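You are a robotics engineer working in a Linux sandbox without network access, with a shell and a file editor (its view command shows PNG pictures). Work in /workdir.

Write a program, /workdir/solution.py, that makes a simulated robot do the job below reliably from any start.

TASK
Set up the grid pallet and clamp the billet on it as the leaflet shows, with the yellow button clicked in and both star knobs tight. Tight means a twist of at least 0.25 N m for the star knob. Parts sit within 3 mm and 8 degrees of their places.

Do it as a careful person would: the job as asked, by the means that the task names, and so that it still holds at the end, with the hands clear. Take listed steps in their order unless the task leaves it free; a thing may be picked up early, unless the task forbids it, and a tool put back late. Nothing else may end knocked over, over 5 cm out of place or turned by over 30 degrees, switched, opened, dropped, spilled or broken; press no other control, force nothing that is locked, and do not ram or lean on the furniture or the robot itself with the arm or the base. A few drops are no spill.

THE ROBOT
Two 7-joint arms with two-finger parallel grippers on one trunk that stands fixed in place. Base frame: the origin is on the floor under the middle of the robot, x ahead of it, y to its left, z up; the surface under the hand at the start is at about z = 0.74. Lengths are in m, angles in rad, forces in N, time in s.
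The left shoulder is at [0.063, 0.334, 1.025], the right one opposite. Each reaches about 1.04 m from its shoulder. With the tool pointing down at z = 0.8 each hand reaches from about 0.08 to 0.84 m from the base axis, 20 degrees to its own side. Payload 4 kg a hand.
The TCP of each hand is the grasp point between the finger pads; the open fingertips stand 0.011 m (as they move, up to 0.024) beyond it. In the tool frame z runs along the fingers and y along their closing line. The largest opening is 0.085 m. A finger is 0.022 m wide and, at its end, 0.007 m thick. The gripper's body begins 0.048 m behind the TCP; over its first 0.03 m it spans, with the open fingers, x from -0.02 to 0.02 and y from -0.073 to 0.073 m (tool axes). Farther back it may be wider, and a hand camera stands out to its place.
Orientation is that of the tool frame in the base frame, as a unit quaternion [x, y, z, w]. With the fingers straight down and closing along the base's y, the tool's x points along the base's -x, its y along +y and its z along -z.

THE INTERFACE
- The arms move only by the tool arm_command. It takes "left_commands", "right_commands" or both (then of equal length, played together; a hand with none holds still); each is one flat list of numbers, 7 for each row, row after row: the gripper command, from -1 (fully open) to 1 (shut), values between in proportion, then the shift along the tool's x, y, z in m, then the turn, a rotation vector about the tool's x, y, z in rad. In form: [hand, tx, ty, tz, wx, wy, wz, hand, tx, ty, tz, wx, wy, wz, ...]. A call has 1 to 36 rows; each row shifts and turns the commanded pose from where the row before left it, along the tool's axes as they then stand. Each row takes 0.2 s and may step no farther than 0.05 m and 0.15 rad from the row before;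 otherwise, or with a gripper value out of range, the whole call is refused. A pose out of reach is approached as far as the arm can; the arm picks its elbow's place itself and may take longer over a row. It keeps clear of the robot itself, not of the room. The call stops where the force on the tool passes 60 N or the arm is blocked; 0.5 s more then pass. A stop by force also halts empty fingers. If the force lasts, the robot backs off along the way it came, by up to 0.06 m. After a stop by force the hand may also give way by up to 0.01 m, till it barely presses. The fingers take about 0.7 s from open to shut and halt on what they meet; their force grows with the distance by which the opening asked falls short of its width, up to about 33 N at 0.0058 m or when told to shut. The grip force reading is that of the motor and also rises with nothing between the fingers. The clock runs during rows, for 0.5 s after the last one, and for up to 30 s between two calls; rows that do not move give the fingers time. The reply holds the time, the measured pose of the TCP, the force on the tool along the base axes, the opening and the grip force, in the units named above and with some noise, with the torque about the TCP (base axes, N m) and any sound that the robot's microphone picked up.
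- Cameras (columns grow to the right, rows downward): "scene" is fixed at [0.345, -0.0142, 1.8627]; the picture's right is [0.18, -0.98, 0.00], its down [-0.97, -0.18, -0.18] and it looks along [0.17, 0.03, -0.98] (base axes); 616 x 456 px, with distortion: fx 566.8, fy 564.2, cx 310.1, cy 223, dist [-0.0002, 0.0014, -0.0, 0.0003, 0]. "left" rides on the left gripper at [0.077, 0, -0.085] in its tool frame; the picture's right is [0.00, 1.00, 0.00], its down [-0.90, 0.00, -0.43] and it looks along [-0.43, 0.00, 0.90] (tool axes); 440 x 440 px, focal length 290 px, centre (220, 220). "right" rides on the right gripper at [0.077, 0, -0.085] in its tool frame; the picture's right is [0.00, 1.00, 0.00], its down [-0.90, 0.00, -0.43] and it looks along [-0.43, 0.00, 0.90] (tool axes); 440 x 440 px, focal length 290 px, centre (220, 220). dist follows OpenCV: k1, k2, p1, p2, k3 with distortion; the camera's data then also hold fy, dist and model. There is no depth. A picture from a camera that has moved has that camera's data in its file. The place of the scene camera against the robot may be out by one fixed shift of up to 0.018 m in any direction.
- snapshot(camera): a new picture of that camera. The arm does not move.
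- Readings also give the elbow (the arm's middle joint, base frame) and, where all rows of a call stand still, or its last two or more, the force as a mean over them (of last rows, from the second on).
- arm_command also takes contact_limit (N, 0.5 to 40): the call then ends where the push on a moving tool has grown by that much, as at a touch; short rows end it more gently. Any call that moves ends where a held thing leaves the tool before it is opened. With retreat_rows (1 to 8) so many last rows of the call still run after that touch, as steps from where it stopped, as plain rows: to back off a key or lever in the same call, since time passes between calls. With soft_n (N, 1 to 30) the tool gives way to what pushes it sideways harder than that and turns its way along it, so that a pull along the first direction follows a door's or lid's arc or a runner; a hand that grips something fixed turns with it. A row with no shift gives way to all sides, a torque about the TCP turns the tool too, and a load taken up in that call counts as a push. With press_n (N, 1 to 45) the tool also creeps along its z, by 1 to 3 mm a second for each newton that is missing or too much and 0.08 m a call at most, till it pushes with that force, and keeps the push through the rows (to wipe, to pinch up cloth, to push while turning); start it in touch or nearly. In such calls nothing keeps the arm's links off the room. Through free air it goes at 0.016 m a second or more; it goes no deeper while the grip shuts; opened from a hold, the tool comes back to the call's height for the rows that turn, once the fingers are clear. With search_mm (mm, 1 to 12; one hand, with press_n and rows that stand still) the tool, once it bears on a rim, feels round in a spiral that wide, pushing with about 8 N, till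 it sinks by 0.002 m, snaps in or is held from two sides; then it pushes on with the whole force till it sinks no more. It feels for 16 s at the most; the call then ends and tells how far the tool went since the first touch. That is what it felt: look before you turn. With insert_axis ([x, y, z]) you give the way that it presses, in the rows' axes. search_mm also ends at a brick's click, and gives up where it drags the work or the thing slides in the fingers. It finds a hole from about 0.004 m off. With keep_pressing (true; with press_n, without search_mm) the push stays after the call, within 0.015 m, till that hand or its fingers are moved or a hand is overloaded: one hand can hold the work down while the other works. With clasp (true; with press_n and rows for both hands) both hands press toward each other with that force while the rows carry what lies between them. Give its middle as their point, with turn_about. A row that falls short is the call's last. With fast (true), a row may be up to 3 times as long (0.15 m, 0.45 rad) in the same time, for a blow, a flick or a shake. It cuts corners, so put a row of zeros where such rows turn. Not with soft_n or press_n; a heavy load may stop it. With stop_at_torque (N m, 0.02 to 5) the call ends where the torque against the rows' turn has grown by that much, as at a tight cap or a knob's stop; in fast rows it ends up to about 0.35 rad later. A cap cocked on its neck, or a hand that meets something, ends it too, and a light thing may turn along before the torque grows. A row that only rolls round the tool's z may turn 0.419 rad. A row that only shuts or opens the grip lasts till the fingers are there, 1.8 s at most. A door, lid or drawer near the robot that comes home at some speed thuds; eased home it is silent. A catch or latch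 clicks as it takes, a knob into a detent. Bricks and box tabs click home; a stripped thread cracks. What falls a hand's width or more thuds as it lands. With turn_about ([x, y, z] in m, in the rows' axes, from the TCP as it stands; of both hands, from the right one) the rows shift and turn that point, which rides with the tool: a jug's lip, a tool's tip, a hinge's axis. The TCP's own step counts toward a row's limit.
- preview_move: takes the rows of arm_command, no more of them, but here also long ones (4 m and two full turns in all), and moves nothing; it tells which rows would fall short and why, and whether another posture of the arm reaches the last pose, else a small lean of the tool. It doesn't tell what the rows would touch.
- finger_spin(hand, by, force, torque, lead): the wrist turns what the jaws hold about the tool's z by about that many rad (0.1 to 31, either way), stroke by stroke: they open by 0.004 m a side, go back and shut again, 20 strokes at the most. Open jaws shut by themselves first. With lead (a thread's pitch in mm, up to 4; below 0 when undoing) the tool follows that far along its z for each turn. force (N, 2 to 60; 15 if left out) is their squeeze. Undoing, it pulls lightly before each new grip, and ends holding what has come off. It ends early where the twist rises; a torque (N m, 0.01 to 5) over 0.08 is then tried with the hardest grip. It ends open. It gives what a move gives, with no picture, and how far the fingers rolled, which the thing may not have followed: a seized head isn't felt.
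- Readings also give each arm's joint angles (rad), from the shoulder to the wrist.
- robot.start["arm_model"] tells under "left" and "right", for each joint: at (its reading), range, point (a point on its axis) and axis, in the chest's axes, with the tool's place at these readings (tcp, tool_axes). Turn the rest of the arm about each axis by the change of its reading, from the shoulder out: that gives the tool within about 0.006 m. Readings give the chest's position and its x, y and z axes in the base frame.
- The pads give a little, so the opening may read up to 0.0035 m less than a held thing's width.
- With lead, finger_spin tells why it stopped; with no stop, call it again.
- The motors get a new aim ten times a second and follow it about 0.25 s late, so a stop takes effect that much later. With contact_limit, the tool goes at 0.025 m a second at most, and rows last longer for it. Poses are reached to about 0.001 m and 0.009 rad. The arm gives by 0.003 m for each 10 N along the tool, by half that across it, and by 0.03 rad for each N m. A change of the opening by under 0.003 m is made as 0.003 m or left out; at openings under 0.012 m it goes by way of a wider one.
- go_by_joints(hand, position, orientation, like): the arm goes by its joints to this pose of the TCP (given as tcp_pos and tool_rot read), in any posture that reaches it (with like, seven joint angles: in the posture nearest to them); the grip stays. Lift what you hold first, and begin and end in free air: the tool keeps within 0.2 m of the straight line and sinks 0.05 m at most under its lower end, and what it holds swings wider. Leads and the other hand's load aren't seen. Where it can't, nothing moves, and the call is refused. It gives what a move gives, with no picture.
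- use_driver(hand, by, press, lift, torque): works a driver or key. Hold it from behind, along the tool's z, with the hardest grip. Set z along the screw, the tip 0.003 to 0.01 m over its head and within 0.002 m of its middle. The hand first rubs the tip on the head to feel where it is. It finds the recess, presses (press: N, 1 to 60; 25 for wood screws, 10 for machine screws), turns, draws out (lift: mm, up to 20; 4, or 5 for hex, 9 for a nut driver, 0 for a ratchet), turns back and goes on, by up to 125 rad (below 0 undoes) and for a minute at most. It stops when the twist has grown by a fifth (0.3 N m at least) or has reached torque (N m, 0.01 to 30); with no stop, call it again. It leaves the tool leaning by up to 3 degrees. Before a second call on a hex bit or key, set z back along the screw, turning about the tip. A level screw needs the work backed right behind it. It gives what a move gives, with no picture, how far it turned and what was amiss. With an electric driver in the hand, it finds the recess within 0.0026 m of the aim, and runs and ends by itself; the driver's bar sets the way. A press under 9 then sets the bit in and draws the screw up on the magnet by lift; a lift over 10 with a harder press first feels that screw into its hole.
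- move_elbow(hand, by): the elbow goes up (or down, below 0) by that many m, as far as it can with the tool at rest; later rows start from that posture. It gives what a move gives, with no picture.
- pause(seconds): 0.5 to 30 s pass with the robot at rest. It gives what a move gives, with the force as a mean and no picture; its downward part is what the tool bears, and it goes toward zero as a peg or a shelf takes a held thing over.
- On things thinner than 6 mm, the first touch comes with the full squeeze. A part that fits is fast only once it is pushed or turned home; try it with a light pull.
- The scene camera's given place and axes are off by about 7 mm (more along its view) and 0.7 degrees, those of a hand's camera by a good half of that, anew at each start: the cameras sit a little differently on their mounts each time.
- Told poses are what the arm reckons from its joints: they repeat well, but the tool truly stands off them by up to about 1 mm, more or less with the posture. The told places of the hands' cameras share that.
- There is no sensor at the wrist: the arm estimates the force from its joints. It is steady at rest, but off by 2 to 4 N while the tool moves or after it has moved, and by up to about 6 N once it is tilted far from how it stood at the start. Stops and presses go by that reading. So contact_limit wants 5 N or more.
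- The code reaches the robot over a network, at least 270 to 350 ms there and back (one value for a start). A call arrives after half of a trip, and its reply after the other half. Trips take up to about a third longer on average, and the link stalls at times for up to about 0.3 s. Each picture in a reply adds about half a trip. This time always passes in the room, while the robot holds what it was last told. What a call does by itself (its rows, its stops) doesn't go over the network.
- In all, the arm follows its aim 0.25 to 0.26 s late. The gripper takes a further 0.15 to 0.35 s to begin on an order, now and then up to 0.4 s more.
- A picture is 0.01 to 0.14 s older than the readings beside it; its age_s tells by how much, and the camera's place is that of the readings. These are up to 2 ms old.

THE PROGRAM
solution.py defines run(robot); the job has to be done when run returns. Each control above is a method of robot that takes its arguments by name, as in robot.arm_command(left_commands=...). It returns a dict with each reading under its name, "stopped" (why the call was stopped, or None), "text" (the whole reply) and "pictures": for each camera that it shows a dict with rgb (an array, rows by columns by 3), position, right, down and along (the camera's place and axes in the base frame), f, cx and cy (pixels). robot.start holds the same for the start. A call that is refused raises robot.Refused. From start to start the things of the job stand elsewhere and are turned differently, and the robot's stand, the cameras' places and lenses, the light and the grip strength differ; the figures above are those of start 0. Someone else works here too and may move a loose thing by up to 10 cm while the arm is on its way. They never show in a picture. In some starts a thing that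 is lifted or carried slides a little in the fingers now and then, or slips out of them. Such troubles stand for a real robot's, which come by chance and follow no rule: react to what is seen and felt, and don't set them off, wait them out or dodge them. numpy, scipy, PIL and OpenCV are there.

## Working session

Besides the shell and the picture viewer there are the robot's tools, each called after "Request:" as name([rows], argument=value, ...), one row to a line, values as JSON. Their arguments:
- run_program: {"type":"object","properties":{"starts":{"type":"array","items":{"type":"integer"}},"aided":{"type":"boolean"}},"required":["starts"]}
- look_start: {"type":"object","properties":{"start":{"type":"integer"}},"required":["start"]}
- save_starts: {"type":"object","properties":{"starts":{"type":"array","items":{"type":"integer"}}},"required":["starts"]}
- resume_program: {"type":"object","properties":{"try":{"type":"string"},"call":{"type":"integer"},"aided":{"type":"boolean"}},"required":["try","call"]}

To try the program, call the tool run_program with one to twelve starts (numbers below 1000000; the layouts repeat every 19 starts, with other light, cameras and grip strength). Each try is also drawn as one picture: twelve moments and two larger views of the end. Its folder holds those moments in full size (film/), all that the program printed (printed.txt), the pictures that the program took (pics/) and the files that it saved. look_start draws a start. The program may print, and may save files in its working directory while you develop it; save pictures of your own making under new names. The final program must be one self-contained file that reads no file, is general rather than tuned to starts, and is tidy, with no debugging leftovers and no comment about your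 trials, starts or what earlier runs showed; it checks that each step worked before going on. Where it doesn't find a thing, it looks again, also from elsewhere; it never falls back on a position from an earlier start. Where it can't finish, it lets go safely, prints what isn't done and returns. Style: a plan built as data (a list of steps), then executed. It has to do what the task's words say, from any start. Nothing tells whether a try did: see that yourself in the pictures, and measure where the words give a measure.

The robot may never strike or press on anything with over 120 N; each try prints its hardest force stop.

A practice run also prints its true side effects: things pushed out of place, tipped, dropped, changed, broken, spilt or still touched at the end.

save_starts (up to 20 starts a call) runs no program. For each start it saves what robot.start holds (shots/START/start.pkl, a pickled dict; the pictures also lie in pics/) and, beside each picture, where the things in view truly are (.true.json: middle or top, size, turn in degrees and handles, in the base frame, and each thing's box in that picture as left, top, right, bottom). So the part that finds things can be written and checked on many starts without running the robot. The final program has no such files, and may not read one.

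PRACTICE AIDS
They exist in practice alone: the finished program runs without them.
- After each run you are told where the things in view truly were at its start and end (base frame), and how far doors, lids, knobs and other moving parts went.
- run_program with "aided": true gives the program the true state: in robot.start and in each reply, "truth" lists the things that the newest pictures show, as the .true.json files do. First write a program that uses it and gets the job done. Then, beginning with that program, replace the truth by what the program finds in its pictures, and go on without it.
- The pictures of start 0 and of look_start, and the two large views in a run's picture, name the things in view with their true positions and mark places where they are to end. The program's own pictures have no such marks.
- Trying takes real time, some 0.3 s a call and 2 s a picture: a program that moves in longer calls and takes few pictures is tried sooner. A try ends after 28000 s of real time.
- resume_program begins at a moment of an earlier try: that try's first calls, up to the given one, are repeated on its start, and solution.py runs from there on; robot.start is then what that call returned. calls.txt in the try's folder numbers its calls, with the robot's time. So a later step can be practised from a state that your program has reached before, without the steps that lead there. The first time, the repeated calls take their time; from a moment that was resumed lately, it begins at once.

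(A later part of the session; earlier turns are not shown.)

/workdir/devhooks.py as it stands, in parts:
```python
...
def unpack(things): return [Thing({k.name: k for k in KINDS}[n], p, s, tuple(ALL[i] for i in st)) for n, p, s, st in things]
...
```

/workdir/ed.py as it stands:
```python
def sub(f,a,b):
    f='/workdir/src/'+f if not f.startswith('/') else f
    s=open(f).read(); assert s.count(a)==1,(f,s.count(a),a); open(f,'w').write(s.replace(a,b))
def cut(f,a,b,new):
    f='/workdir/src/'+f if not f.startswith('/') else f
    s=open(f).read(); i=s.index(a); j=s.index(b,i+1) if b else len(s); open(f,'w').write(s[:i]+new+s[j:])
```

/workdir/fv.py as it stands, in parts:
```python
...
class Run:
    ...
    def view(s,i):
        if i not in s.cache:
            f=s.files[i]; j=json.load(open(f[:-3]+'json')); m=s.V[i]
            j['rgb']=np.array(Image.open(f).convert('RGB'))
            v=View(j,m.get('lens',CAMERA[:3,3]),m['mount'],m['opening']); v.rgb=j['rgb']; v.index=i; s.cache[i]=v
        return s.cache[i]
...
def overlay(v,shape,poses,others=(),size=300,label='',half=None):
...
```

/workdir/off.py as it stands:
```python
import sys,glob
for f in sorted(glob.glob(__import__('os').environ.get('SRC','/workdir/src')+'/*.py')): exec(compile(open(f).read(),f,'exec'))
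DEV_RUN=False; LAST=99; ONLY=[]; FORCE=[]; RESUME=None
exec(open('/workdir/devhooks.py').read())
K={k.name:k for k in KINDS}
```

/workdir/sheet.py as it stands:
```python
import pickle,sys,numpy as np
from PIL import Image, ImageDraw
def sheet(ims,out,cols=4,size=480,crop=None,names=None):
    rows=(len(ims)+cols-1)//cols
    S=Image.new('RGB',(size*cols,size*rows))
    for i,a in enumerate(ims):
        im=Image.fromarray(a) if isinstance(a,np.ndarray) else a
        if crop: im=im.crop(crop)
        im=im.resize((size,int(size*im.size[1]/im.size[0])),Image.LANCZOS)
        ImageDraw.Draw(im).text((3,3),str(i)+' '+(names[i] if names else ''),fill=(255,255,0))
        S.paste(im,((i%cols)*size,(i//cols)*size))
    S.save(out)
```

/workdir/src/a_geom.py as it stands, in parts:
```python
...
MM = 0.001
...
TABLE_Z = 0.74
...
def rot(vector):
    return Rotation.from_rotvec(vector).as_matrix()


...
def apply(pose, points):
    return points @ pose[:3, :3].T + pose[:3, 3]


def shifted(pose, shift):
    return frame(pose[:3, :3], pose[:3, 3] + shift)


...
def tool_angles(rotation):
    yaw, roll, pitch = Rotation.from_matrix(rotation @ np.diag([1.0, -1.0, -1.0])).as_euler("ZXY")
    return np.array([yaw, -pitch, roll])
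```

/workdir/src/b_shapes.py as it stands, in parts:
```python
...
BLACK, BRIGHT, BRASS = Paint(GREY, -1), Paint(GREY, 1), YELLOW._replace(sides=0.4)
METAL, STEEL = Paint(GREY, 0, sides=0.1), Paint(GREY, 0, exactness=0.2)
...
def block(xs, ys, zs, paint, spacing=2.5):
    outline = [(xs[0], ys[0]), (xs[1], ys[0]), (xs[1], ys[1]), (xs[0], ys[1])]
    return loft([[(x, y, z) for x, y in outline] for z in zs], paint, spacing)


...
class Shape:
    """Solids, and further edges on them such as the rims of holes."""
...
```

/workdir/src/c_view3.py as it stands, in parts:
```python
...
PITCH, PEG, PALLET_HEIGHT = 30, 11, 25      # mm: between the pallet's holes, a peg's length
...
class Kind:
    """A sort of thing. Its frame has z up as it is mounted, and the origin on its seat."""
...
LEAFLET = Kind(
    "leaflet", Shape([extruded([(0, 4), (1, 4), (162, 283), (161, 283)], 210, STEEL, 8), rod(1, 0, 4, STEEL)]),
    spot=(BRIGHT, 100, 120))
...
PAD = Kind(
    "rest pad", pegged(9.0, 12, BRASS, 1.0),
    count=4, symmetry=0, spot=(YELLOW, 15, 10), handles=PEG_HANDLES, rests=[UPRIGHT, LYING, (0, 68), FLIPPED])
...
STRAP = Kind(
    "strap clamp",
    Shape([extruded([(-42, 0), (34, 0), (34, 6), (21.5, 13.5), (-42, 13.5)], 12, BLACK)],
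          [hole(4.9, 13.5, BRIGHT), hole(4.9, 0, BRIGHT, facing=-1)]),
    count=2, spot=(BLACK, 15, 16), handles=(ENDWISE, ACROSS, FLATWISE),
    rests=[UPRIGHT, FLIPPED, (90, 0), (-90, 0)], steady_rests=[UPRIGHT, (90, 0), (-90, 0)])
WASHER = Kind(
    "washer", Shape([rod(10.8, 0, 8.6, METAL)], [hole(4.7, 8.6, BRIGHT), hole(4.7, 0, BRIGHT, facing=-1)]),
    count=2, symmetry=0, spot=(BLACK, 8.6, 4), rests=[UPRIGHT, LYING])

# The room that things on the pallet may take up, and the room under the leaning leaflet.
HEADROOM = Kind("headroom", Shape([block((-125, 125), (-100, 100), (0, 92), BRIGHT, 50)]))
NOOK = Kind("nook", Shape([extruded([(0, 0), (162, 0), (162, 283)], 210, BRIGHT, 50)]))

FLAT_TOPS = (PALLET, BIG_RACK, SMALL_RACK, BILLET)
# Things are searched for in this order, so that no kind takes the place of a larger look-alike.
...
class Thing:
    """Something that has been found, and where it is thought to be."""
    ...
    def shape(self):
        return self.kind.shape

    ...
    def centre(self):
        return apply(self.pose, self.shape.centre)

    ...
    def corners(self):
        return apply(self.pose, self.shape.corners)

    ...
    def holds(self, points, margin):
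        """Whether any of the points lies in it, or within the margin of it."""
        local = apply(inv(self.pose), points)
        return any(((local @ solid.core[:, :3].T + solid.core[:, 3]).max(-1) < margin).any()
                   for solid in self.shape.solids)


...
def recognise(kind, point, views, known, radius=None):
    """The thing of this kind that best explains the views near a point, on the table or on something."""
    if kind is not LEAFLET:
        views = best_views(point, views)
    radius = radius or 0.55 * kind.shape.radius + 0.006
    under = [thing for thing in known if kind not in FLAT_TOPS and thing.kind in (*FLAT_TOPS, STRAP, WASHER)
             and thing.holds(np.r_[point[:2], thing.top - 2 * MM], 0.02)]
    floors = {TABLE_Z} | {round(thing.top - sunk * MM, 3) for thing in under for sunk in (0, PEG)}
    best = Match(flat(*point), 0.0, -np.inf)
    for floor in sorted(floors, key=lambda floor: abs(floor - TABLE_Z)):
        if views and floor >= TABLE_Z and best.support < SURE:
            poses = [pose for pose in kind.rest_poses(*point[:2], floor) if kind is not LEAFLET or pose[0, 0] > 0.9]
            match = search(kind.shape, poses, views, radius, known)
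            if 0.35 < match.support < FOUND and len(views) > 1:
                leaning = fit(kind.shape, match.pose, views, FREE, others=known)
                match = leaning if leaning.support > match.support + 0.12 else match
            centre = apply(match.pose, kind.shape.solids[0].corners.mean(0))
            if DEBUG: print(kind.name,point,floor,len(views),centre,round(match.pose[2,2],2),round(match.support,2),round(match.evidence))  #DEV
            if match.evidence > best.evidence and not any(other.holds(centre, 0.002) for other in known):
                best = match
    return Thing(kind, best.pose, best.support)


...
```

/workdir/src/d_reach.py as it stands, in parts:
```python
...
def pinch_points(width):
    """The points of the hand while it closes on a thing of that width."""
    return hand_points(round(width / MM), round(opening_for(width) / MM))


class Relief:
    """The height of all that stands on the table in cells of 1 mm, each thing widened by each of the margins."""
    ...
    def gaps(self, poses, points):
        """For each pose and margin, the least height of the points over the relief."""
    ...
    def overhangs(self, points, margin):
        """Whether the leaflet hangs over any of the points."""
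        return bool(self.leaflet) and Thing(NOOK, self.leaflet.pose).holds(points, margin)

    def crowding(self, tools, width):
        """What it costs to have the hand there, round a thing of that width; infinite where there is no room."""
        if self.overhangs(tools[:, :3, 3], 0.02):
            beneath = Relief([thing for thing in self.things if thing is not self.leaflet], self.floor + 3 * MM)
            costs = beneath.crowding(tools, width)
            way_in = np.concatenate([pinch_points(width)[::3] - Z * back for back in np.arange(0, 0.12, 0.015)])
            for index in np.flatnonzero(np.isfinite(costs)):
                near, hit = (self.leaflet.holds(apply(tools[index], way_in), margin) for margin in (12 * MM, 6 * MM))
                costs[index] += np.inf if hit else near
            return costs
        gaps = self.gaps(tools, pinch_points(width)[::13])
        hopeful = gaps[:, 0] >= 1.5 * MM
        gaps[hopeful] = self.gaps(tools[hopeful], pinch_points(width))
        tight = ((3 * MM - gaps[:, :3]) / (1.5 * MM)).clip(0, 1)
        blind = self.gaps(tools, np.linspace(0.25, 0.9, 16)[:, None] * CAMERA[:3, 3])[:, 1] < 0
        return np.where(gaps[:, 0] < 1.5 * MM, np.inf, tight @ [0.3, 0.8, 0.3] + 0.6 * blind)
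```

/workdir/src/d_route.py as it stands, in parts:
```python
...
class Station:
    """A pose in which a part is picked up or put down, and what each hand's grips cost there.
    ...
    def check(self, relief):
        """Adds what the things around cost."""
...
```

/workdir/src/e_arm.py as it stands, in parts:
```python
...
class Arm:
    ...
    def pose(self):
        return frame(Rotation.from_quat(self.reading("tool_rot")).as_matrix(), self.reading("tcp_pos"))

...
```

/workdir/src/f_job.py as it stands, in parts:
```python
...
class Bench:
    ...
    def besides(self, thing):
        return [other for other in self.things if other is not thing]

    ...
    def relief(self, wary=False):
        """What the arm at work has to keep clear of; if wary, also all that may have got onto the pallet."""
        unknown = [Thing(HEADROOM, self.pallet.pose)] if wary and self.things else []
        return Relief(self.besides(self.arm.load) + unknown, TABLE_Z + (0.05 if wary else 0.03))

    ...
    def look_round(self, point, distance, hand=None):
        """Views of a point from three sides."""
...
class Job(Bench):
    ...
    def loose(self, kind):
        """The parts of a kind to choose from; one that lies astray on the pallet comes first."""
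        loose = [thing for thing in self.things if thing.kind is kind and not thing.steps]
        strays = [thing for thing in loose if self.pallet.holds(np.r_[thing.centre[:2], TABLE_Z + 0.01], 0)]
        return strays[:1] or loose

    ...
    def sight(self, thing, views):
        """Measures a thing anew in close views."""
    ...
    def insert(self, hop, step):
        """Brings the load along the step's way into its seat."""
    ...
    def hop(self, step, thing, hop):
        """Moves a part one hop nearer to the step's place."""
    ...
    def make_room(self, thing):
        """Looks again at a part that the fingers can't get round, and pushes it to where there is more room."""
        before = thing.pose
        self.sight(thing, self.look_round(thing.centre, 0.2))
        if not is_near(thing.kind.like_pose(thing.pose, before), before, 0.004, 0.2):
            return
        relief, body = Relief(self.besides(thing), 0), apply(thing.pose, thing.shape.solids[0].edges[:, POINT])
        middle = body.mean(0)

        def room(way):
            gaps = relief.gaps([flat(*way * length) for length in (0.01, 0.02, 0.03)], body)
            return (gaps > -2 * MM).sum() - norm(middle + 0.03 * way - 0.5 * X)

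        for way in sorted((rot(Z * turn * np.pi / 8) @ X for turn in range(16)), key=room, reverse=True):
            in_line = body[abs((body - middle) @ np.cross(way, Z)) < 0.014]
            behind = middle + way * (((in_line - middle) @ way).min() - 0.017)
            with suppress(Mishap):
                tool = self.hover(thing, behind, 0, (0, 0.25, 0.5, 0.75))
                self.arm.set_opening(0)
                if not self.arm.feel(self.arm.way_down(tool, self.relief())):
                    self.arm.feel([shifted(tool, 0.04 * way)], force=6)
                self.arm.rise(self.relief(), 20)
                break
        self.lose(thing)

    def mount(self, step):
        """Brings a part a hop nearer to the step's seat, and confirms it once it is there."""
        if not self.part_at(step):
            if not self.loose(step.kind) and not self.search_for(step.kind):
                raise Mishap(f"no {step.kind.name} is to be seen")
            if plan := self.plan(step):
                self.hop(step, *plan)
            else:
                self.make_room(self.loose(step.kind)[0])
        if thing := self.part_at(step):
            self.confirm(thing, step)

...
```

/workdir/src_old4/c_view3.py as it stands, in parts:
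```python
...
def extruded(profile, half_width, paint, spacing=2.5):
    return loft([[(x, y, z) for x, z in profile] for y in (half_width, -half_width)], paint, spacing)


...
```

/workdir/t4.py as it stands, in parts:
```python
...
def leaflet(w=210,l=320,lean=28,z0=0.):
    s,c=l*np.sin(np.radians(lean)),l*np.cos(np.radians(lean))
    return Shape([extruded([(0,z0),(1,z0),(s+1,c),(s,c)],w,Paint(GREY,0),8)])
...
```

View /workdir/runs/024_start41/film.png

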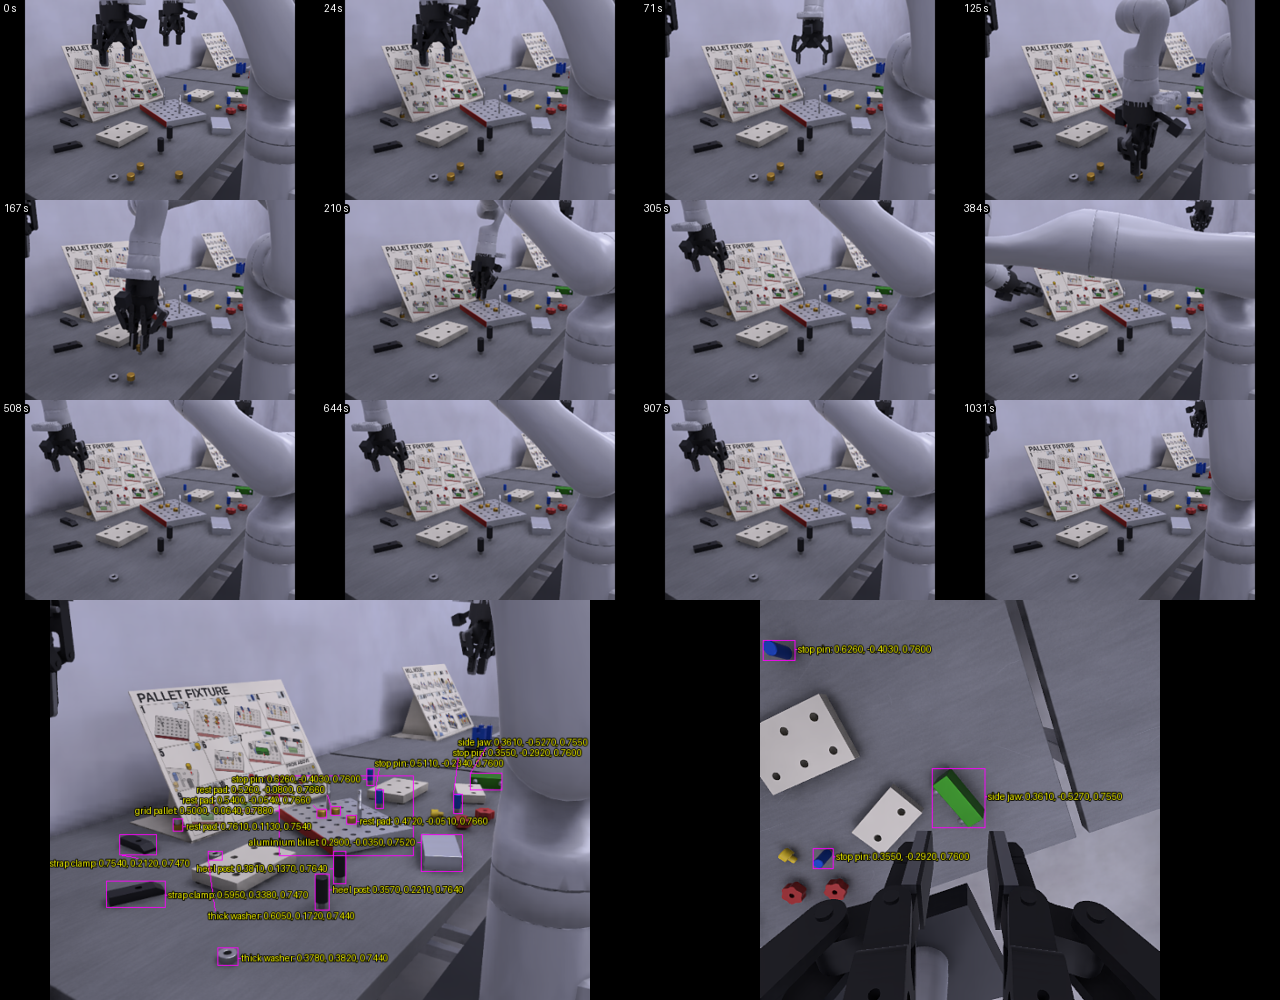

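```bash
cd /workdir; export OMP_NUM_THREADS=1 OPENBLAS_NUM_THREADS=1; sed -n 30,60p fv.py; SZ=300 python3 fv.py 024_start41 21 22; grep -n -A14 "STEP 3" runs/024_start41/log.txt | cut -c1-200;  grep -A12 "fit#21" runs/024_start41/log.txt | cut -c1-200
```

```text
    """finger-based mounts for an old run"""
    st=pickle.load(open('shots/%s/start.pkl'%R.dir.split('start')[-1],'rb'))
    for h in HANDS:
        m=np.zeros(6); idx=[i for i,v in enumerate(R.V) if v['hand']==h]
        off=apply(inv(frame(Rotation.from_quat(st[h+'_tool_rot']).as_matrix(),st[h+'_tcp_pos'])),np.array(st['pictures'][h]['position']))
        for i in idx:
            R.V[i]['mount']=m; R.cache.pop(i,None)
            R.V[i]['lens']=off
        fit_mount([R.view(i) for i in idx[:6]])
if __name__=='__main__':
    ims=[]; SZ=int(os.environ.get('SZ',300))
    for a in sys.argv[1:]:
        if '_' in a: R=Run(a); continue
        f=R.F[int(a)]
        ims+=[overlay(v,K[f['kind']].shape,[f['prior'],f['pose']],size=SZ,label='#%s %s'%(a,f['label'])) for v in R.views(f)]
    sheet(ims,'v/a.png',min(len(ims),1500//SZ),SZ)
159:STEP 3 mount the rest pad on E2 call 98 real 400
160-NO WAY 5s
161-   c elbow [-0.689  0.995 -0.133  0.97   0.271  1.295  0.869]
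162-   c travel 57 3.425 0.072
163-   c100 t234 l n35  err [ 0.  -0.1 -0.5] [ 0  2 -3] F [-0. -1. -0.] w85.0 q [-0.2  1.1  0.4  0.5 -0.5  1.5 -1.6] 
164-   c travel 49 2.487 0.030
165-   c102 t241 l n26  err [ 0.6 -0.2 -0.4] [ 1  0 -2] F [-0. -2.  2.] w85.0 q [ 0.3  0.9 -0.6  1.2 -0.1  0.7  1.1] 
166-   c elbow [ 0.202  0.887 -0.351  1.251 -0.363  0.757  1.29 ]
167-   c travel 7 0.350 0.000
168-   c105 t245 l n5  err [-0.5  0.1 -0.1] [-1  0  1] F [-1. -2.  1.] w85.0 q [ 0.2  1.1 -0.4  0.8 -0.3  1.2  1.5] 
169- fit#21 sight rest pad s0.66 d [-0.4  1.4  2.9] r [-0.1 -0.   0.2]
170-   c travel 5 0.452 0.073
171-   c107 t256 l n8  err [ 0.4  0.4 -0.1] [ 1  1 -1] F [ 0. -2.  1.] w15.6 q [ 0.3  1.2 -0.5  1.  -0.4  0.9  1.7] 
172-   c108 t257 l n1  err [-0.2  0.2 -0. ] [ 1  1 -1] F [ 0. -0.  2.] w15.6 q [ 0.3  1.2 -0.5  1.  -0.4  0.9  1.7] 
173-   c109 t258 l n1  err [-0.1 -0.   0.3] [ 0 -1 -1] F [ 0. -0.  3.] w0.0 q [ 0.3  1.2 -0.5  1.  -0.4  0.9  1.7] 
 fit#21 sight rest pad s0.66 d [-0.4  1.4  2.9] r [-0.1 -0.   0.2]
   c travel 5 0.452 0.073
   c107 t256 l n8  err [ 0.4  0.4 -0.1] [ 1  1 -1] F [ 0. -2.  1.] w15.6 q [ 0.3  1.2 -0.5  1.  -0.4  0.9  1.7] 
   c108 t257 l n1  err [-0.2  0.2 -0. ] [ 1  1 -1] F [ 0. -0.  2.] w15.6 q [ 0.3  1.2 -0.5  1.  -0.4  0.9  1.7] 
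   c109 t258 l n1  err [-0.1 -0.   0.3] [ 0 -1 -1] F [ 0. -0.  3.] w0.0 q [ 0.3  1.2 -0.5  1.  -0.4  0.9  1.7] 
   c110 t262 l n13 {'contact_limit': 7} err [-0.1  0.   0.6] [ 0 -1 -1] F [ 0. -0.  2.] w0.0 q [ 0.3  1.2 -0.5  1.  -0.4  0.9  1.7] 
   c111 t265 l n9 {'contact_limit': 6} err [ 0.8 -0.8  0.1] [ 0 -2 -3] F [ 1. -1.  1.] w0.0 q [ 0.2  1.2 -0.5  1.  -0.4  0.8  1.6] 
   c112 t270 l n22 {'contact_limit': 20} err [-0.4  0.5  0.6] [ 0 -1 -1] F [ 0. -1.  2.] w0.0 q [ 0.3  1.1 -0.5  1.1 -0.4  0.9  1.6] 
   c elbow [ 0.201  1.052 -0.154  1.075 -0.726  1.04   1.829]
   c travel 51 2.770 0.059
   c114 t279 l n27  err [-0.3  1.  -0.1] [ 2 -4 -2] F [-0.  0.  1.] w84.6 q [-0.4  1.   0.9  0.8 -0.9  1.5 -1.7] 
   c elbow [-0.127  0.939  0.185  0.824 -0.342  1.321 -1.878]
   c travel 43 2.258 0.024
```

View /workdir/v/a.png

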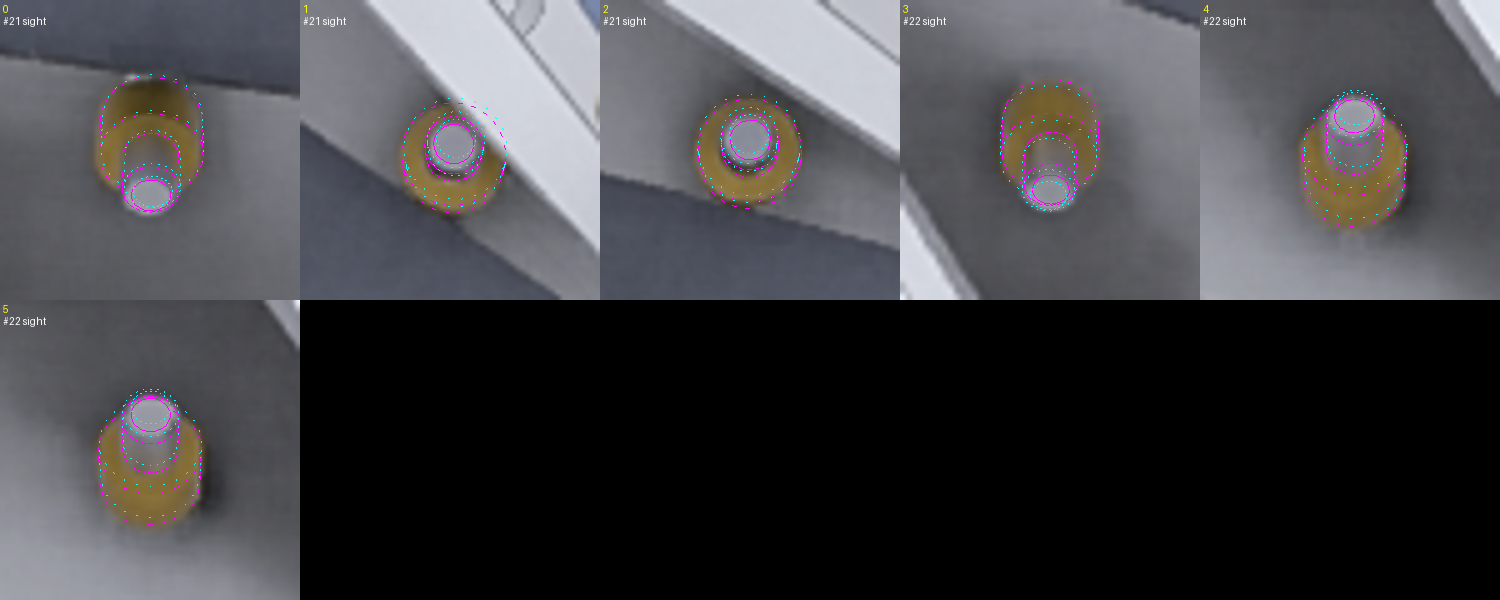

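```bash
cd /workdir; export OMP_NUM_THREADS=1 OPENBLAS_NUM_THREADS=1; grep -hE "leaflet|rest pad +\[0.7|HOP.*from \[ ?0.7[56]" runs/021_start3/log.txt | cut -c1-170; cat > dbg.py <<'E'
from off import *
for name in sys.argv[1:]:
    things=unpack(pickle.load(open(name,'rb'))['things'])
    th=min([t for t in things if t.kind is PAD and not t.steps],key=lambda t:-t.centre[0])
    lf=[t for t in things if t.kind is LEAFLET][0]
    print(name,th.centre,'in leaflet frame',apply(inv(lf.pose),th.centre), 'lowest',th.corners[:,2].min())
    rel=Relief([t for t in things if t is not th],min(TABLE_Z,th.corners[:,2].min()))
    for roll in (0.16,0.7):
        S=Station(PAD,th.pose,[],np.inf,0,roll)
        tilt=np.degrees(np.arccos(-S.tools[:,2,2]))
        ok0=np.isfinite(S.costs).any(0)
        S.check(rel); ok=np.isfinite(S.costs).any(0)
        print(roll,'options',len(ok),'reach',ok0.sum(),'room',ok.sum(),np.unique(tilt[ok].round(),return_counts=True))
        for i in np.flatnonzero(ok)[:0]: print(np.degrees(tool_angles(S.tools[i,:3,:3])).round(),S.costs[:,i])
E
python3 dbg.py runs/024_start41/state03.pkl runs/024_start41/state03b.pkl runs/021_start3/state00.pkl
```

```text
   leaflet [ 0.752 -0.054  0.882] tilt 0 yaw -4 s0.77
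closer rest pad [0.756 0.154 0.755] lacking 1 [15, 16, 17]
   rest pad [0.76  0.146 0.752] tilt 180 yaw 180 s0.52
HOP c144 rest pad E2 left stop cost 21.2 from [0.761 0.149 0.755] [-88.  60.   0.] to [ 0.435 -0.192  0.749] [180. -30.   0.] w19
runs/024_start41/state03.pkl [0.761 0.147 0.752] in leaflet frame [0.075 0.201 0.012] lowest 0.7401531976082284
0.16 options 14256 reach 5260 room 0 (array([], dtype=float64), array([], dtype=int64))
0.7 options 14256 reach 5260 room 0 (array([], dtype=float64), array([], dtype=int64))Traceback (most recent call last):
  File "/workdir/dbg.py", line 4, in <module>
    th=min([t for t in things if t.kind is PAD and not t.steps],key=lambda t:-t.centre[0])
ValueError: min() iterable argument is empty
```

```bash
cd /workdir; export OMP_NUM_THREADS=1 OPENBLAS_NUM_THREADS=1; ls runs/021_start3/*.pkl; cat > dbg.py <<'E'
from off import *
things=unpack(pickle.load(open('runs/024_start41/state03.pkl','rb'))['things'])
th=min([t for t in things if t.kind is PAD and not t.steps],key=lambda t:-t.centre[0])
lf=[t for t in things if t.kind is LEAFLET][0]
p0=th.pose.copy()
for nostrap in (0,1):
  for d in [(0,0,0),(0,0,3),(0,2,3),(0,-2,3),(0,-5,3),(0,-10,3),(0,-20,3),(0,-35,3),(-3,0,3),(3,0,3)]:
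    th.pose=shifted(p0,np.array(d)*MM)
    rel=Relief([t for t in things if t is not th and not (nostrap and t.kind is STRAP)],min(TABLE_Z,th.corners[:,2].min()))
    S=Station(PAD,th.pose,[],np.inf,0,0.16)
    ang=np.array([np.degrees(tool_angles(t[:3,:3])).round() for t in S.tools])
    S.check(rel); ok=np.isfinite(S.costs).any(0)
    tot=(S.costs.min(0)+S.grips.costs[S.grip])
    print(nostrap,d,ok.sum(),sorted({(int(a),int(b)) for a,b,_ in ang[ok]})[:14],'best %.1f'%tot.min())
E
python3 dbg.py
```

```text
runs/021_start3/fits.pkl
runs/021_start3/state00.pkl
runs/021_start3/state01.pkl
runs/021_start3/state02.pkl
runs/021_start3/state03.pkl
runs/021_start3/state03b.pkl
runs/021_start3/state03c.pkl
runs/021_start3/state03d.pkl
runs/021_start3/state03e.pkl
runs/021_start3/state03f.pkl
runs/021_start3/state07.pkl
runs/021_start3/state07b.pkl
runs/021_start3/state08.pkl
runs/021_start3/state09.pkl
runs/021_start3/state09b.pkl
runs/021_start3/state13.pkl
runs/021_start3/state13b.pkl
runs/021_start3/state13c.pkl
runs/021_start3/state99.pkl
0 (0, 0, 0) 0 [] best inf
0 (0, 0, 3) 2 [(-90, 60)] best 4.0
0 (0, 2, 3) 2 [(-90, 60)] best 4.0
0 (0, -2, 3) 2 [(-90, 60)] best 4.0
0 (0, -5, 3) 0 [] best inf
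0 (0, -10, 3) 0 [] best inf
0 (0, -20, 3) 0 [] best inf
0 (0, -35, 3) 0 [] best inf
0 (-3, 0, 3) 2 [(-90, 60)] best 3.9
0 (3, 0, 3) 2 [(-90, 60)] best 4.1
1 (0, 0, 0) 0 [] best inf
1 (0, 0, 3) 2 [(-90, 60)] best 4.0
1 (0, 2, 3) 2 [(-90, 60)] best 4.0
1 (0, -2, 3) 2 [(-90, 60)] best 4.0
1 (0, -5, 3) 0 [] best inf
1 (0, -10, 3) 0 [] best inf
1 (0, -20, 3) 0 [] best inf
1 (0, -35, 3) 0 [] best inf
1 (-3, 0, 3) 2 [(-90, 60)] best 3.9
1 (3, 0, 3) 2 [(-90, 60)] best 4.1
```

```bash
cd /workdir; export OMP_NUM_THREADS=1 OPENBLAS_NUM_THREADS=1; cat > dbg2.py <<'E'
from fv import *
R=Run('024_start41')
things=unpack(pickle.load(open('runs/024_start41/state03.pkl','rb'))['things'])
lf=[t for t in things if t.kind is LEAFLET][0]
foot=Shape([block((0,162),(-210,210),(0,3),STEEL,4)]+LEAFLET.shape.solids[:1])
ims=[overlay(R.view(i),foot,[lf.pose],size=500,label=str(i),half=220) for i in (30,31,32)]
sheet(ims,'v/a.png',3,500)
E
python3 dbg2.py
```

```text
(no output)
```

View /workdir/v/a.png

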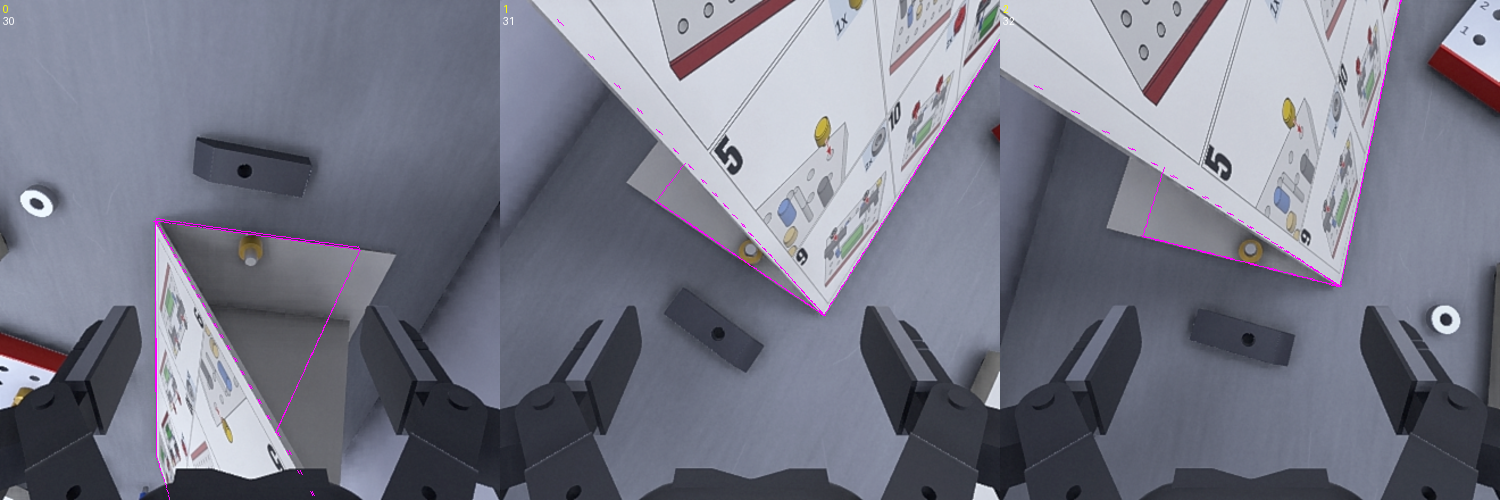

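```bash
cd /workdir; export OMP_NUM_THREADS=1 OPENBLAS_NUM_THREADS=1; cat > /tmp/e.py <<'E'
import sys; sys.path.insert(0,'/workdir')
from ed import *
P='c_view3.py'
sub(P,'''# The room that things on the pallet may take up, and the room under the leaning leaflet.
''','''# The room that things on the pallet may take up, the room under the leaning leaflet, and the floor of that.
''')
sub(P,'''210, BRIGHT, 50)]))
''','''210, BRIGHT, 50)]))
FOOT = Kind("foot", Shape([block((0, 190), (-210, 210), (0, 3), BRIGHT, 50)]))
''')
cut(P,'    under = [thing for thing in known if kind not in FLAT_TOPS','    floors = ','''    bases = [thing for thing in known if thing.kind in (*FLAT_TOPS, STRAP, WASHER)]
    bases += [Thing(FOOT, thing.pose) for thing in known if thing.kind is LEAFLET]
    under = [base for base in bases if kind not in FLAT_TOPS and base.holds(np.r_[point[:2], base.top - 2 * MM], 0.02)]
''')
sub(P,'''{round(thing.top - sunk * MM, 3) for thing in under for sunk in (0, PEG)}''','''{round(base.top - sunk * MM, 3) for base in under for sunk in (0, PEG)}''')
D='d_reach.py'
cut(D,'        if self.overhangs(tools[:, :3, 3], 0.02):','        gaps = self.gaps(tools, pinch_points(width)[::13])','''        if self.overhangs(tools[:, :3, 3], 0.02):
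            return self.crowding_under_leaflet(tools, width)
''')
s=open('/workdir/src/'+D).read().rstrip('\n')+'''

    def crowding_under_leaflet(self, tools, width):
        """The same for a hand that has to come in along its fingers, under the leaflet's edge."""
        beneath = [Thing(FOOT, thing.pose) if thing is self.leaflet else thing for thing in self.things]
        costs = Relief(beneath, self.floor).crowding(tools, width)
        way_in = np.concatenate([pinch_points(width)[::3] - Z * back for back in np.arange(0, 0.12, 0.015)])
        for index, (margin, cost) in product(np.flatnonzero(np.isfinite(costs)), ((12, 1), (6, 3), (2, np.inf))):
            if self.leaflet.holds(apply(tools[index], way_in), margin * MM):
                costs[index] += cost
        return costs
'''
open('/workdir/src/'+D,'w').write(s)
J='f_job.py'
cut(J,'        """Looks again at a part that the fingers can\'t get round','        relief, body = Relief(self.besides(thing), 0)','''        """Pushes a part that the fingers can't get round to where there is more room."""
''')
sub(J,'''        for way in sorted((rot(Z * turn * np.pi / 8) @ X for turn in range(16)), key=room, reverse=True):
''','''        ways = [rot(Z * turn * np.pi / 8) @ X for turn in range(16)]
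        for way in sorted((way for way in ways if not relief.overhangs(middle + 0.03 * way, 0)), key=room, reverse=True):
''')
sub(J,'''            if plan := self.plan(step):
                self.hop(step, *plan)
            else:
                self.make_room(self.loose(step.kind)[0])
''','''            plan, first = self.plan(step), self.loose(step.kind)[0]
            if not plan:
                self.sight(first, self.look_round(first.centre, 0.2))
                plan = self.plan(step)
            if plan:
                self.hop(step, *plan)
            else:
                self.make_room(first)
''')
sub(J,'''        for way in sorted((way for way in ways if not relief.overhangs(middle + 0.03 * way, 0)), key=room, reverse=True):
''','''        ways = [way for way in ways if not relief.overhangs(middle + 0.03 * way, 0)]
        for way in sorted(ways, key=room, reverse=True):
''')
E
python3 /tmp/e.py; time python3 dbg.py | head -10
```

```text
0 (0, 0, 0) 0 [] best inf
0 (0, 0, 3) 9 [(-90, 50), (-90, 60), (90, -50), (90, -40), (90, -30), (100, -50)] best 4.1
0 (0, 2, 3) 12 [(-90, 50), (-90, 60), (-80, 60), (90, -50), (90, -40), (90, -30), (100, -50), (100, -40)] best 4.1
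0 (0, -2, 3) 6 [(-90, 60), (90, -50), (90, -40), (100, -50)] best 4.0
0 (0, -5, 3) 4 [(-90, 60), (90, -50), (100, -50)] best 7.0
0 (0, -10, 3) 4 [(-90, 50), (-90, 60), (90, -50)] best 7.0
0 (0, -20, 3) 1 [(-90, 60)] best 7.1
0 (0, -35, 3) 0 [] best inf
0 (-3, 0, 3) 6 [(-90, 50), (-90, 60), (-80, 60), (90, -50)] best 4.0
0 (3, 0, 3) 14 [(-90, 50), (-90, 60), (-80, 50), (-80, 60), (-70, 60), (90, -50), (90, -40), (100, -50), (110, -50)] best 4.1
real	1m14.090s
user	1m13.803s
sys	0m0.178s
```

```bash
cd /workdir; export OMP_NUM_THREADS=1 OPENBLAS_NUM_THREADS=1; cat > /tmp/e.py <<'E'
import sys; sys.path.insert(0,'/workdir')
from ed import *
P='c_view3.py'
sub(P,'''# The room that things on the pallet may take up, the room under the leaning leaflet, and the floor of that.
''','''# The room that things on the pallet may take up; the room over and under the leaning leaflet, and its foot.
''')
sub(P,'''NOOK = Kind(''','''SLOPE = Kind("slope", Shape([extruded([(0, 0), (162, 283), (0, 283)], 210, BRIGHT, 50)]))
NOOK = Kind(''')
D='d_reach.py'
sub(D,'''        way_in = np.concatenate([pinch_points(width)[::3] - Z * back for back in np.arange(0, 0.12, 0.015)])
''','''        way_in = np.concatenate([pinch_points(width) - Z * back for back in np.arange(0, 0.12, 0.02)])
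        sides = [Thing(side, self.leaflet.pose) for side in (SLOPE, NOOK)]
''')
sub(D,'''            if self.leaflet.holds(apply(tools[index], way_in), margin * MM):
''','''            if all(side.holds(apply(tools[index], way_in), margin * MM) for side in sides):
''')
E
python3 /tmp/e.py; sed -i 's/for nostrap in (0,1)/for nostrap in (0,)/' dbg.py; time python3 dbg.py | head -10
```

```text
0 (0, 0, 0) 0 [] best inf
0 (0, 0, 3) 3 [(-90, 60), (90, -50)] best 4.1
0 (0, 2, 3) 5 [(-90, 60), (-80, 60), (90, -50)] best 4.1
0 (0, -2, 3) 2 [(-90, 60)] best 4.0
0 (0, -5, 3) 2 [(-90, 60)] best 7.0
0 (0, -10, 3) 2 [(-90, 60)] best 7.0
0 (0, -20, 3) 0 [] best inf
0 (0, -35, 3) 0 [] best inf
0 (-3, 0, 3) 3 [(-90, 60), (90, -50)] best 4.0
0 (3, 0, 3) 4 [(-90, 60), (-80, 60), (90, -50)] best 4.1
real	1m40.114s
user	1m39.762s
sys	0m0.205s
```

```bash
cd /workdir; cat > /tmp/e.py <<'E'
import sys; sys.path.insert(0,'/workdir')
from ed import *
cut('d_reach.py','        for index, (margin, cost) in product(','        return costs\n','''        for index in np.flatnonzero(np.isfinite(costs)):
            points = apply(tools[index], way_in)
            costs[index] += next((cost for margin, cost in ((2, np.inf), (6, 4), (12, 1))
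                                  if all(side.holds(points, margin * MM) for side in sides)), 0)
''')
E
python3 /tmp/e.py; tail -14 src/d_reach.py; sed -n '/STEP 13 /,/STEP 14/p' runs/024_start24/log.txt | grep -vE " n1  err" | cut -c1-215 | head -120
```

```text
        blind = self.gaps(tools, np.linspace(0.25, 0.9, 16)[:, None] * CAMERA[:3, 3])[:, 1] < 0
        return np.where(gaps[:, 0] < 1.5 * MM, np.inf, tight @ [0.3, 0.8, 0.3] + 0.6 * blind)

    def crowding_under_leaflet(self, tools, width):
        """The same for a hand that has to come in along its fingers, under the leaflet's edge."""
        beneath = [Thing(FOOT, thing.pose) if thing is self.leaflet else thing for thing in self.things]
        costs = Relief(beneath, self.floor).crowding(tools, width)
        way_in = np.concatenate([pinch_points(width) - Z * back for back in np.arange(0, 0.12, 0.02)])
        sides = [Thing(side, self.leaflet.pose) for side in (SLOPE, NOOK)]
        for index in np.flatnonzero(np.isfinite(costs)):
            points = apply(tools[index], way_in)
            costs[index] += next((cost for margin, cost in ((2, np.inf), (6, 4), (12, 1))
                                  if all(side.holds(points, margin * MM) for side in sides)), 0)
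        return costs
STEP 13 mount the side jaw on C1 and E1 call 359 real 1058
HOP c359 side jaw C1 and E1 right last cost 4.4 from [ 0.325 -0.403  0.76 ] [ -8. -10.   0.] to [ 0.52  -0.073  0.764] [-175.  -10.    0.] w84
   c elbow [-0.646  0.853 -0.272  1.286  0.243  1.038  0.524]
   c travel 35 1.783 0.056
   c361 t803 l n22  err [-0.  -0.8  1.7] [3 5 1] F [ 1. -1. -0.] w67.7 q [ 0.3  0.2  0.3  1.6 -0.1  1.2  0.3] 
   c elbow [-0.145  0.25  -0.567  1.635  0.175  1.208 -0.351]
   c travel 15 0.920 0.000
   c363 t807 r n9  err [-1.3  0.8 -0.1] [6 5 3] F [ 2. -3. -0.] w85.2 q [ 0.1  0.2 -0.4  2.3  0.2  0.6 -0.3] 
   c travel 5 0.544 0.000
   c365 t809 r n4  err [-0.   0.4  0.3] [2 6 0] F [ 2. -0.  0.] w85.2 q [ 0.   0.5 -0.4  2.2  0.3  0.6 -0.4] 
 fit#101 sight side jaw s0.69 d [-1.5  0.4 -1.5] r [ 0.7  3.2 -0.2]
   c367 t812 r n4 {'contact_limit': 7} err [-0.3 -0.1 -0.1] [1 3 3] F [ 1. -1.  1.] w85.2 q [ 0.   0.6 -0.4  2.2  0.3  0.7 -0.4] 
   c369 t814 r n4 {'contact_limit': 7} err [-0.   0.8  8.5] [1 2 5] F [ 1. -1. -0.] w85.2 q [ 0.   0.6 -0.4  2.2  0.3  0.6 -0.4] row 4 (right hand): touch
MISHAP the fingers met something beside the side jaw
   c370 t817 r n7 {'contact_limit': 20} err [-0.5  0.3  0.8] [ 3 -2  3] F [-0. -2. -2.] w85.2 q [ 0.   0.5 -0.4  2.2  0.2  0.7 -0.4] 
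HOP c370 side jaw C1 and E1 right last cost 6.6 from [ 0.324 -0.402  0.758] [ -9. -13.   0.] to [ 0.52  -0.073  0.764] [-175.  -10.    0.] w84
   c travel 7 0.371 0.000
   c371 t820 r n5  err [ 0.8 -0.6 -0.4] [10  3  1] F [ 0. -1. -0.] w85.2 q [ 0.1  0.2 -0.4  2.2  0.1  0.8 -0.3] 
   c travel 7 0.389 0.000
   c373 t822 r n5  err [-0.5  0.7  0.2] [7 4 1] F [ 2. -2.  0.] w85.2 q [ 0.   0.5 -0.4  2.2  0.2  0.7 -0.4] 
 fit#102 sight side jaw s0.82 d [-2.7  2.1 -0.4] r [ 0.8  5.2 -1.5]
   c375 t825 r n4 {'contact_limit': 7} err [-0.1  0.1  0.4] [5 4 3] F [ 1. -2.  1.] w85.2 q [ 0.   0.6 -0.4  2.1  0.3  0.8 -0.4] 
   c376 t826 r n4 {'contact_limit': 7} err [-0.1  0.6 12.2] [5 4 3] F [ 1. -1. -1.] w85.2 q [ 0.   0.6 -0.4  2.1  0.3  0.8 -0.4] row 3 (right hand): touch
MISHAP the fingers met something beside the side jaw
   c377 t829 r n6 {'contact_limit': 20} err [ 0.6 -0.  -0.3] [5 2 3] F [ 1. -1. -1.] w85.2 q [ 0.1  0.6 -0.4  2.1  0.2  0.9 -0.3] 
HOP c377 side jaw C1 and E1 right last cost 8.8 from [ 0.321 -0.4    0.758] [-10. -18.   0.] to [ 0.52  -0.073  0.764] [-175.  -10.    0.] w84
   c travel 7 0.365 0.000
   c378 t833 r n5  err [ 0.6 -0.3 -0.1] [5 3 0] F [ 1. -1. -2.] w85.2 q [ 0.1  0.1 -0.5  2.2  0.1  0.8 -0.2] 
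   c elbow [ 0.147  0.141 -0.466  2.197  0.106  0.777 -0.211]
   c travel 7 0.363 0.000
   c381 t836 r n5  err [-0.4  0.4  0.3] [5 2 1] F [ 2. -1. -0.] w85.2 q [ 0.   0.6 -0.4  2.1  0.2  0.8 -0.3] 
 fit#103 sight side jaw s0.82 d [-0.3  0.8  0. ] r [ 0.   0.1 -0. ]
   c383 t839 r n4 {'contact_limit': 7} err [ 0.1 -0.4  0.1] [ 4  0 -1] F [ 1. -1.  0.] w85.2 q [ 0.   0.6 -0.4  2.1  0.2  0.8 -0.3] 
   c389 t846 r n4 {'contact_limit': 7} err [-0.1  1.1 12.3] [4 0 1] F [ 1. -2. -0.] w85.2 q [ 0.   0.6 -0.4  2.1  0.3  0.8 -0.4] row 3 (right hand): touch
MISHAP the fingers met something beside the side jaw
   c390 t848 r n6 {'contact_limit': 20} err [ 0.6 -0.6  0.3] [4 0 1] F [ 1. -3. -0.] w85.2 q [ 0.   0.5 -0.4  2.1  0.2  0.9 -0.3] 
HOP c390 side jaw C1 and E1 left stop cost 8.7 from [ 0.321 -0.399  0.758] [-10.  31.   0.] to [ 0.58  -0.249  0.751] [-90.  40.   0.] w84
   c travel 17 0.850 0.000
   c391 t854 r n10  err [ 0.9 -0.9 -0.8] [3 4 1] F [ 3. -0. -2.] w85.2 q [-0.2  0.2 -0.5  1.6  0.2  1.2 -0.3] 
   c travel 51 2.718 0.000
   c392 t860 l n27  err [ 0.3  0.2 -2.5] [ 6  3 -2] F [-2.  1. -0.] w85.2 q [-1.2  1.2 -0.4  0.6  0.4  1.2 -0.4] 
   c travel 13 1.527 0.000
   c394 t863 l n8  err [-0.1  0.4  3.3] [ 10  28 -54] F [-2.  1.  3.] w85.2 q [-1.4  1.2  0.   0.6  0.5  1.2 -1.4] left hand out of reach, approached as far as the arm can: row 6 (row 6: the arm would meet the other
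MISHAP the left hand didn't get there: it fell short
   c396 t866 l n2 {'contact_limit': 20} err [0.  0.5 0.1] [0 0 0] F [-4. -1.  0.] w85.2 q [-1.4  1.2 -0.   0.6  0.5  1.2 -1.3] 
HOP c396 side jaw C1 and E1 left stop cost 9.1 from [ 0.321 -0.399  0.758] [170. -31.  -0.] to [ 0.303 -0.089  0.751] [-120.   -6.    0.] w84
   c travel 27 1.755 0.000
   c397 t872 l n15  err [-0.4  0.5  0.3] [-3 -3  3] F [-1.  2. -2.] w85.2 q [-0.8  1.2 -0.9  0.8  0.5  1.1  0.7] 
   c elbow [-0.955  1.061 -0.272  0.819 -0.147  1.009  1.014]
   c travel 37 20.354 0.000
   c400 t877 l n20  err [-144.8   21.9   38.9] [-219  704  893] F [1. 1. 0.] w85.2 q [-1.3  1.1 -0.2  0.6  0.   1.3  1. ] left hand out of reach, approached as far as the arm can: row 6 (row 6: the arm would meet th
MISHAP the left hand didn't get there: it fell short
   c401 t879 l n1 {'contact_limit': 20} err [ 0.2 -0.1  0.2] [0 0 2] F [1. 1. 0.] w85.2 q [-1.3  1.1 -0.2  0.6  0.   1.3  1. ] 
HOP c401 side jaw C1 and E1 right last cost 10.7 from [ 0.321 -0.399  0.758] [-10. -19.   0.] to [ 0.52  -0.073  0.764] [-175.  -10.    0.] w84
   c travel 51 2.628 0.000
   c402 t888 l n27  err [ 4.1 -1.9  3.4] [ 2  1 -7] F [ 0.  0. -1.] w85.2 q [-0.1  0.3  1.   1.6 -0.3  1.2  0.5] 
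   c elbow [ 0.045  0.255  0.682  1.627 -0.199  1.223  0.374]
   c elbow [-0.161  0.246 -0.546  1.634  0.166  1.21  -0.34 ]
   c travel 13 0.661 0.000
   c406 t894 r n8  err [-0.4  0.1  0.1] [ 7  3 -4] F [ 3. -0.  1.] w85.2 q [ 0.1  0.1 -0.4  2.2  0.1  0.8 -0.2] 
   c travel 7 0.365 0.000
   c408 t897 r n5  err [-1.1  0.6  0.7] [5 6 1] F [ 2. -2.  1.] w85.2 q [ 0.   0.6 -0.4  2.1  0.2  0.8 -0.3] 
 fit#104 sight side jaw s0.83 d [-0.3  0.7 -0.1] r [-0.1  0.1  0.3]
   c410 t900 r n4 {'contact_limit': 7} err [0.1 0.7 0. ] [ 7  4 -4] F [ 1. -2.  1.] w85.2 q [ 0.   0.6 -0.3  2.1  0.2  0.8 -0.3] 
   c416 t907 r n4 {'contact_limit': 7} err [ 0.1 -0.3 -0.1] [ 7  4 -4] F [ 1. -1.  1.] w85.2 q [-0.   0.6 -0.3  2.1  0.2  0.7 -0.3] 
   c418 t912 r n10 {'contact_limit': 12} err [ 0.3 -0.2  0. ] [ 5  4 -2] F [ 1. -1. -3.] w84.0 q [ 0.   0.5 -0.4  2.1  0.2  0.9 -0.3] 
   c travel 51 2.904 0.050
   c419 t919 r n28  err [-0.6  0.4  0.4] [ 5  9 -2] F [ 2. -2. -1.] w84.0 q [ 0.3  0.7  0.5  1.7 -0.6  0.8 -2.2] 
 fit#105 held first side jaw s0.67 d [-1.6  0.1  0.7] r [ 0.  -0.2 -0.1]
 fit#106 held side jaw s0.67 d [-1.6  0.1  0.7] r [ 0.  -0.2 -0.1]
 fit#107 pallet pallet s0.87 d [ 1.7 -0.6 -0.5] r [ 0.2 -0.3 -0. ]
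   c421 t922 r n6 {'contact_limit': 7} err [-0.9 -0.7  0.1] [ 2 10  1] F [ 2.  0. -1.] w84.0 q [ 0.3  0.7  0.4  1.7 -0.6  0.7 -2.2] 
 fit#108 held side jaw s0.65 d [-0.1  0.   0.2] r [-0.   0.7 -0.1]
 fit#109 pallet pallet s0.84 d [1.  0.5 0.5] r [ 0.1 -0.1  0. ]
   c423 t923 r n1 {'contact_limit': 8} err [-0.2  0.8 -0.3] [9 4 3] F [ 2. -2. -1.] w84.0 q [ 0.3  0.7  0.4  1.7 -0.6  0.7 -2.2] 
   c424 t925 r n3 {'contact_limit': 8} err [-0.3  0.   0.2] [9 6 1] F [ 1. -0. -0.] w84.0 q [ 0.3  0.7  0.4  1.7 -0.6  0.6 -2.2] 
   c425 t926 r n1 {'contact_limit': 8} err [-0.   0.3 -0.1] [7 4 0] F [ 3. -1. -1.] w84.0 q [ 0.3  0.7  0.4  1.7 -0.6  0.6 -2.2] 
   c426 t928 r n8 {'contact_limit': 6} err [ 0.1 -0.2  0.8] [7 4 0] F [ 2. -3. -2.] w84.0 q [ 0.3  0.8  0.4  1.7 -0.6  0.6 -2.1] 
seated at [ 0.056 -0.174 -0.657]
seated at [ 0.056 -0.174 -0.657]
seated at [ 0.056 -0.174 -0.657]
   c428 t932 r n3  err [-0.2 -0.2  0.5] [7 4 0] F [ 2. -1. -1.] w85.2 q [ 0.3  0.7  0.4  1.7 -0.6  0.7 -2.2] 
 fit#110 pallet pallet s0.87 d [-0.8 -0.6 -0.4] r [-0.  0.  0.]
 fit#111 placed e53 side jaw s0.85 d [ 0.4 -0.1 -0.6] r [-0.  0. -0.]
STEP 14 inspect the billet on the pads call 429 real 1217
```

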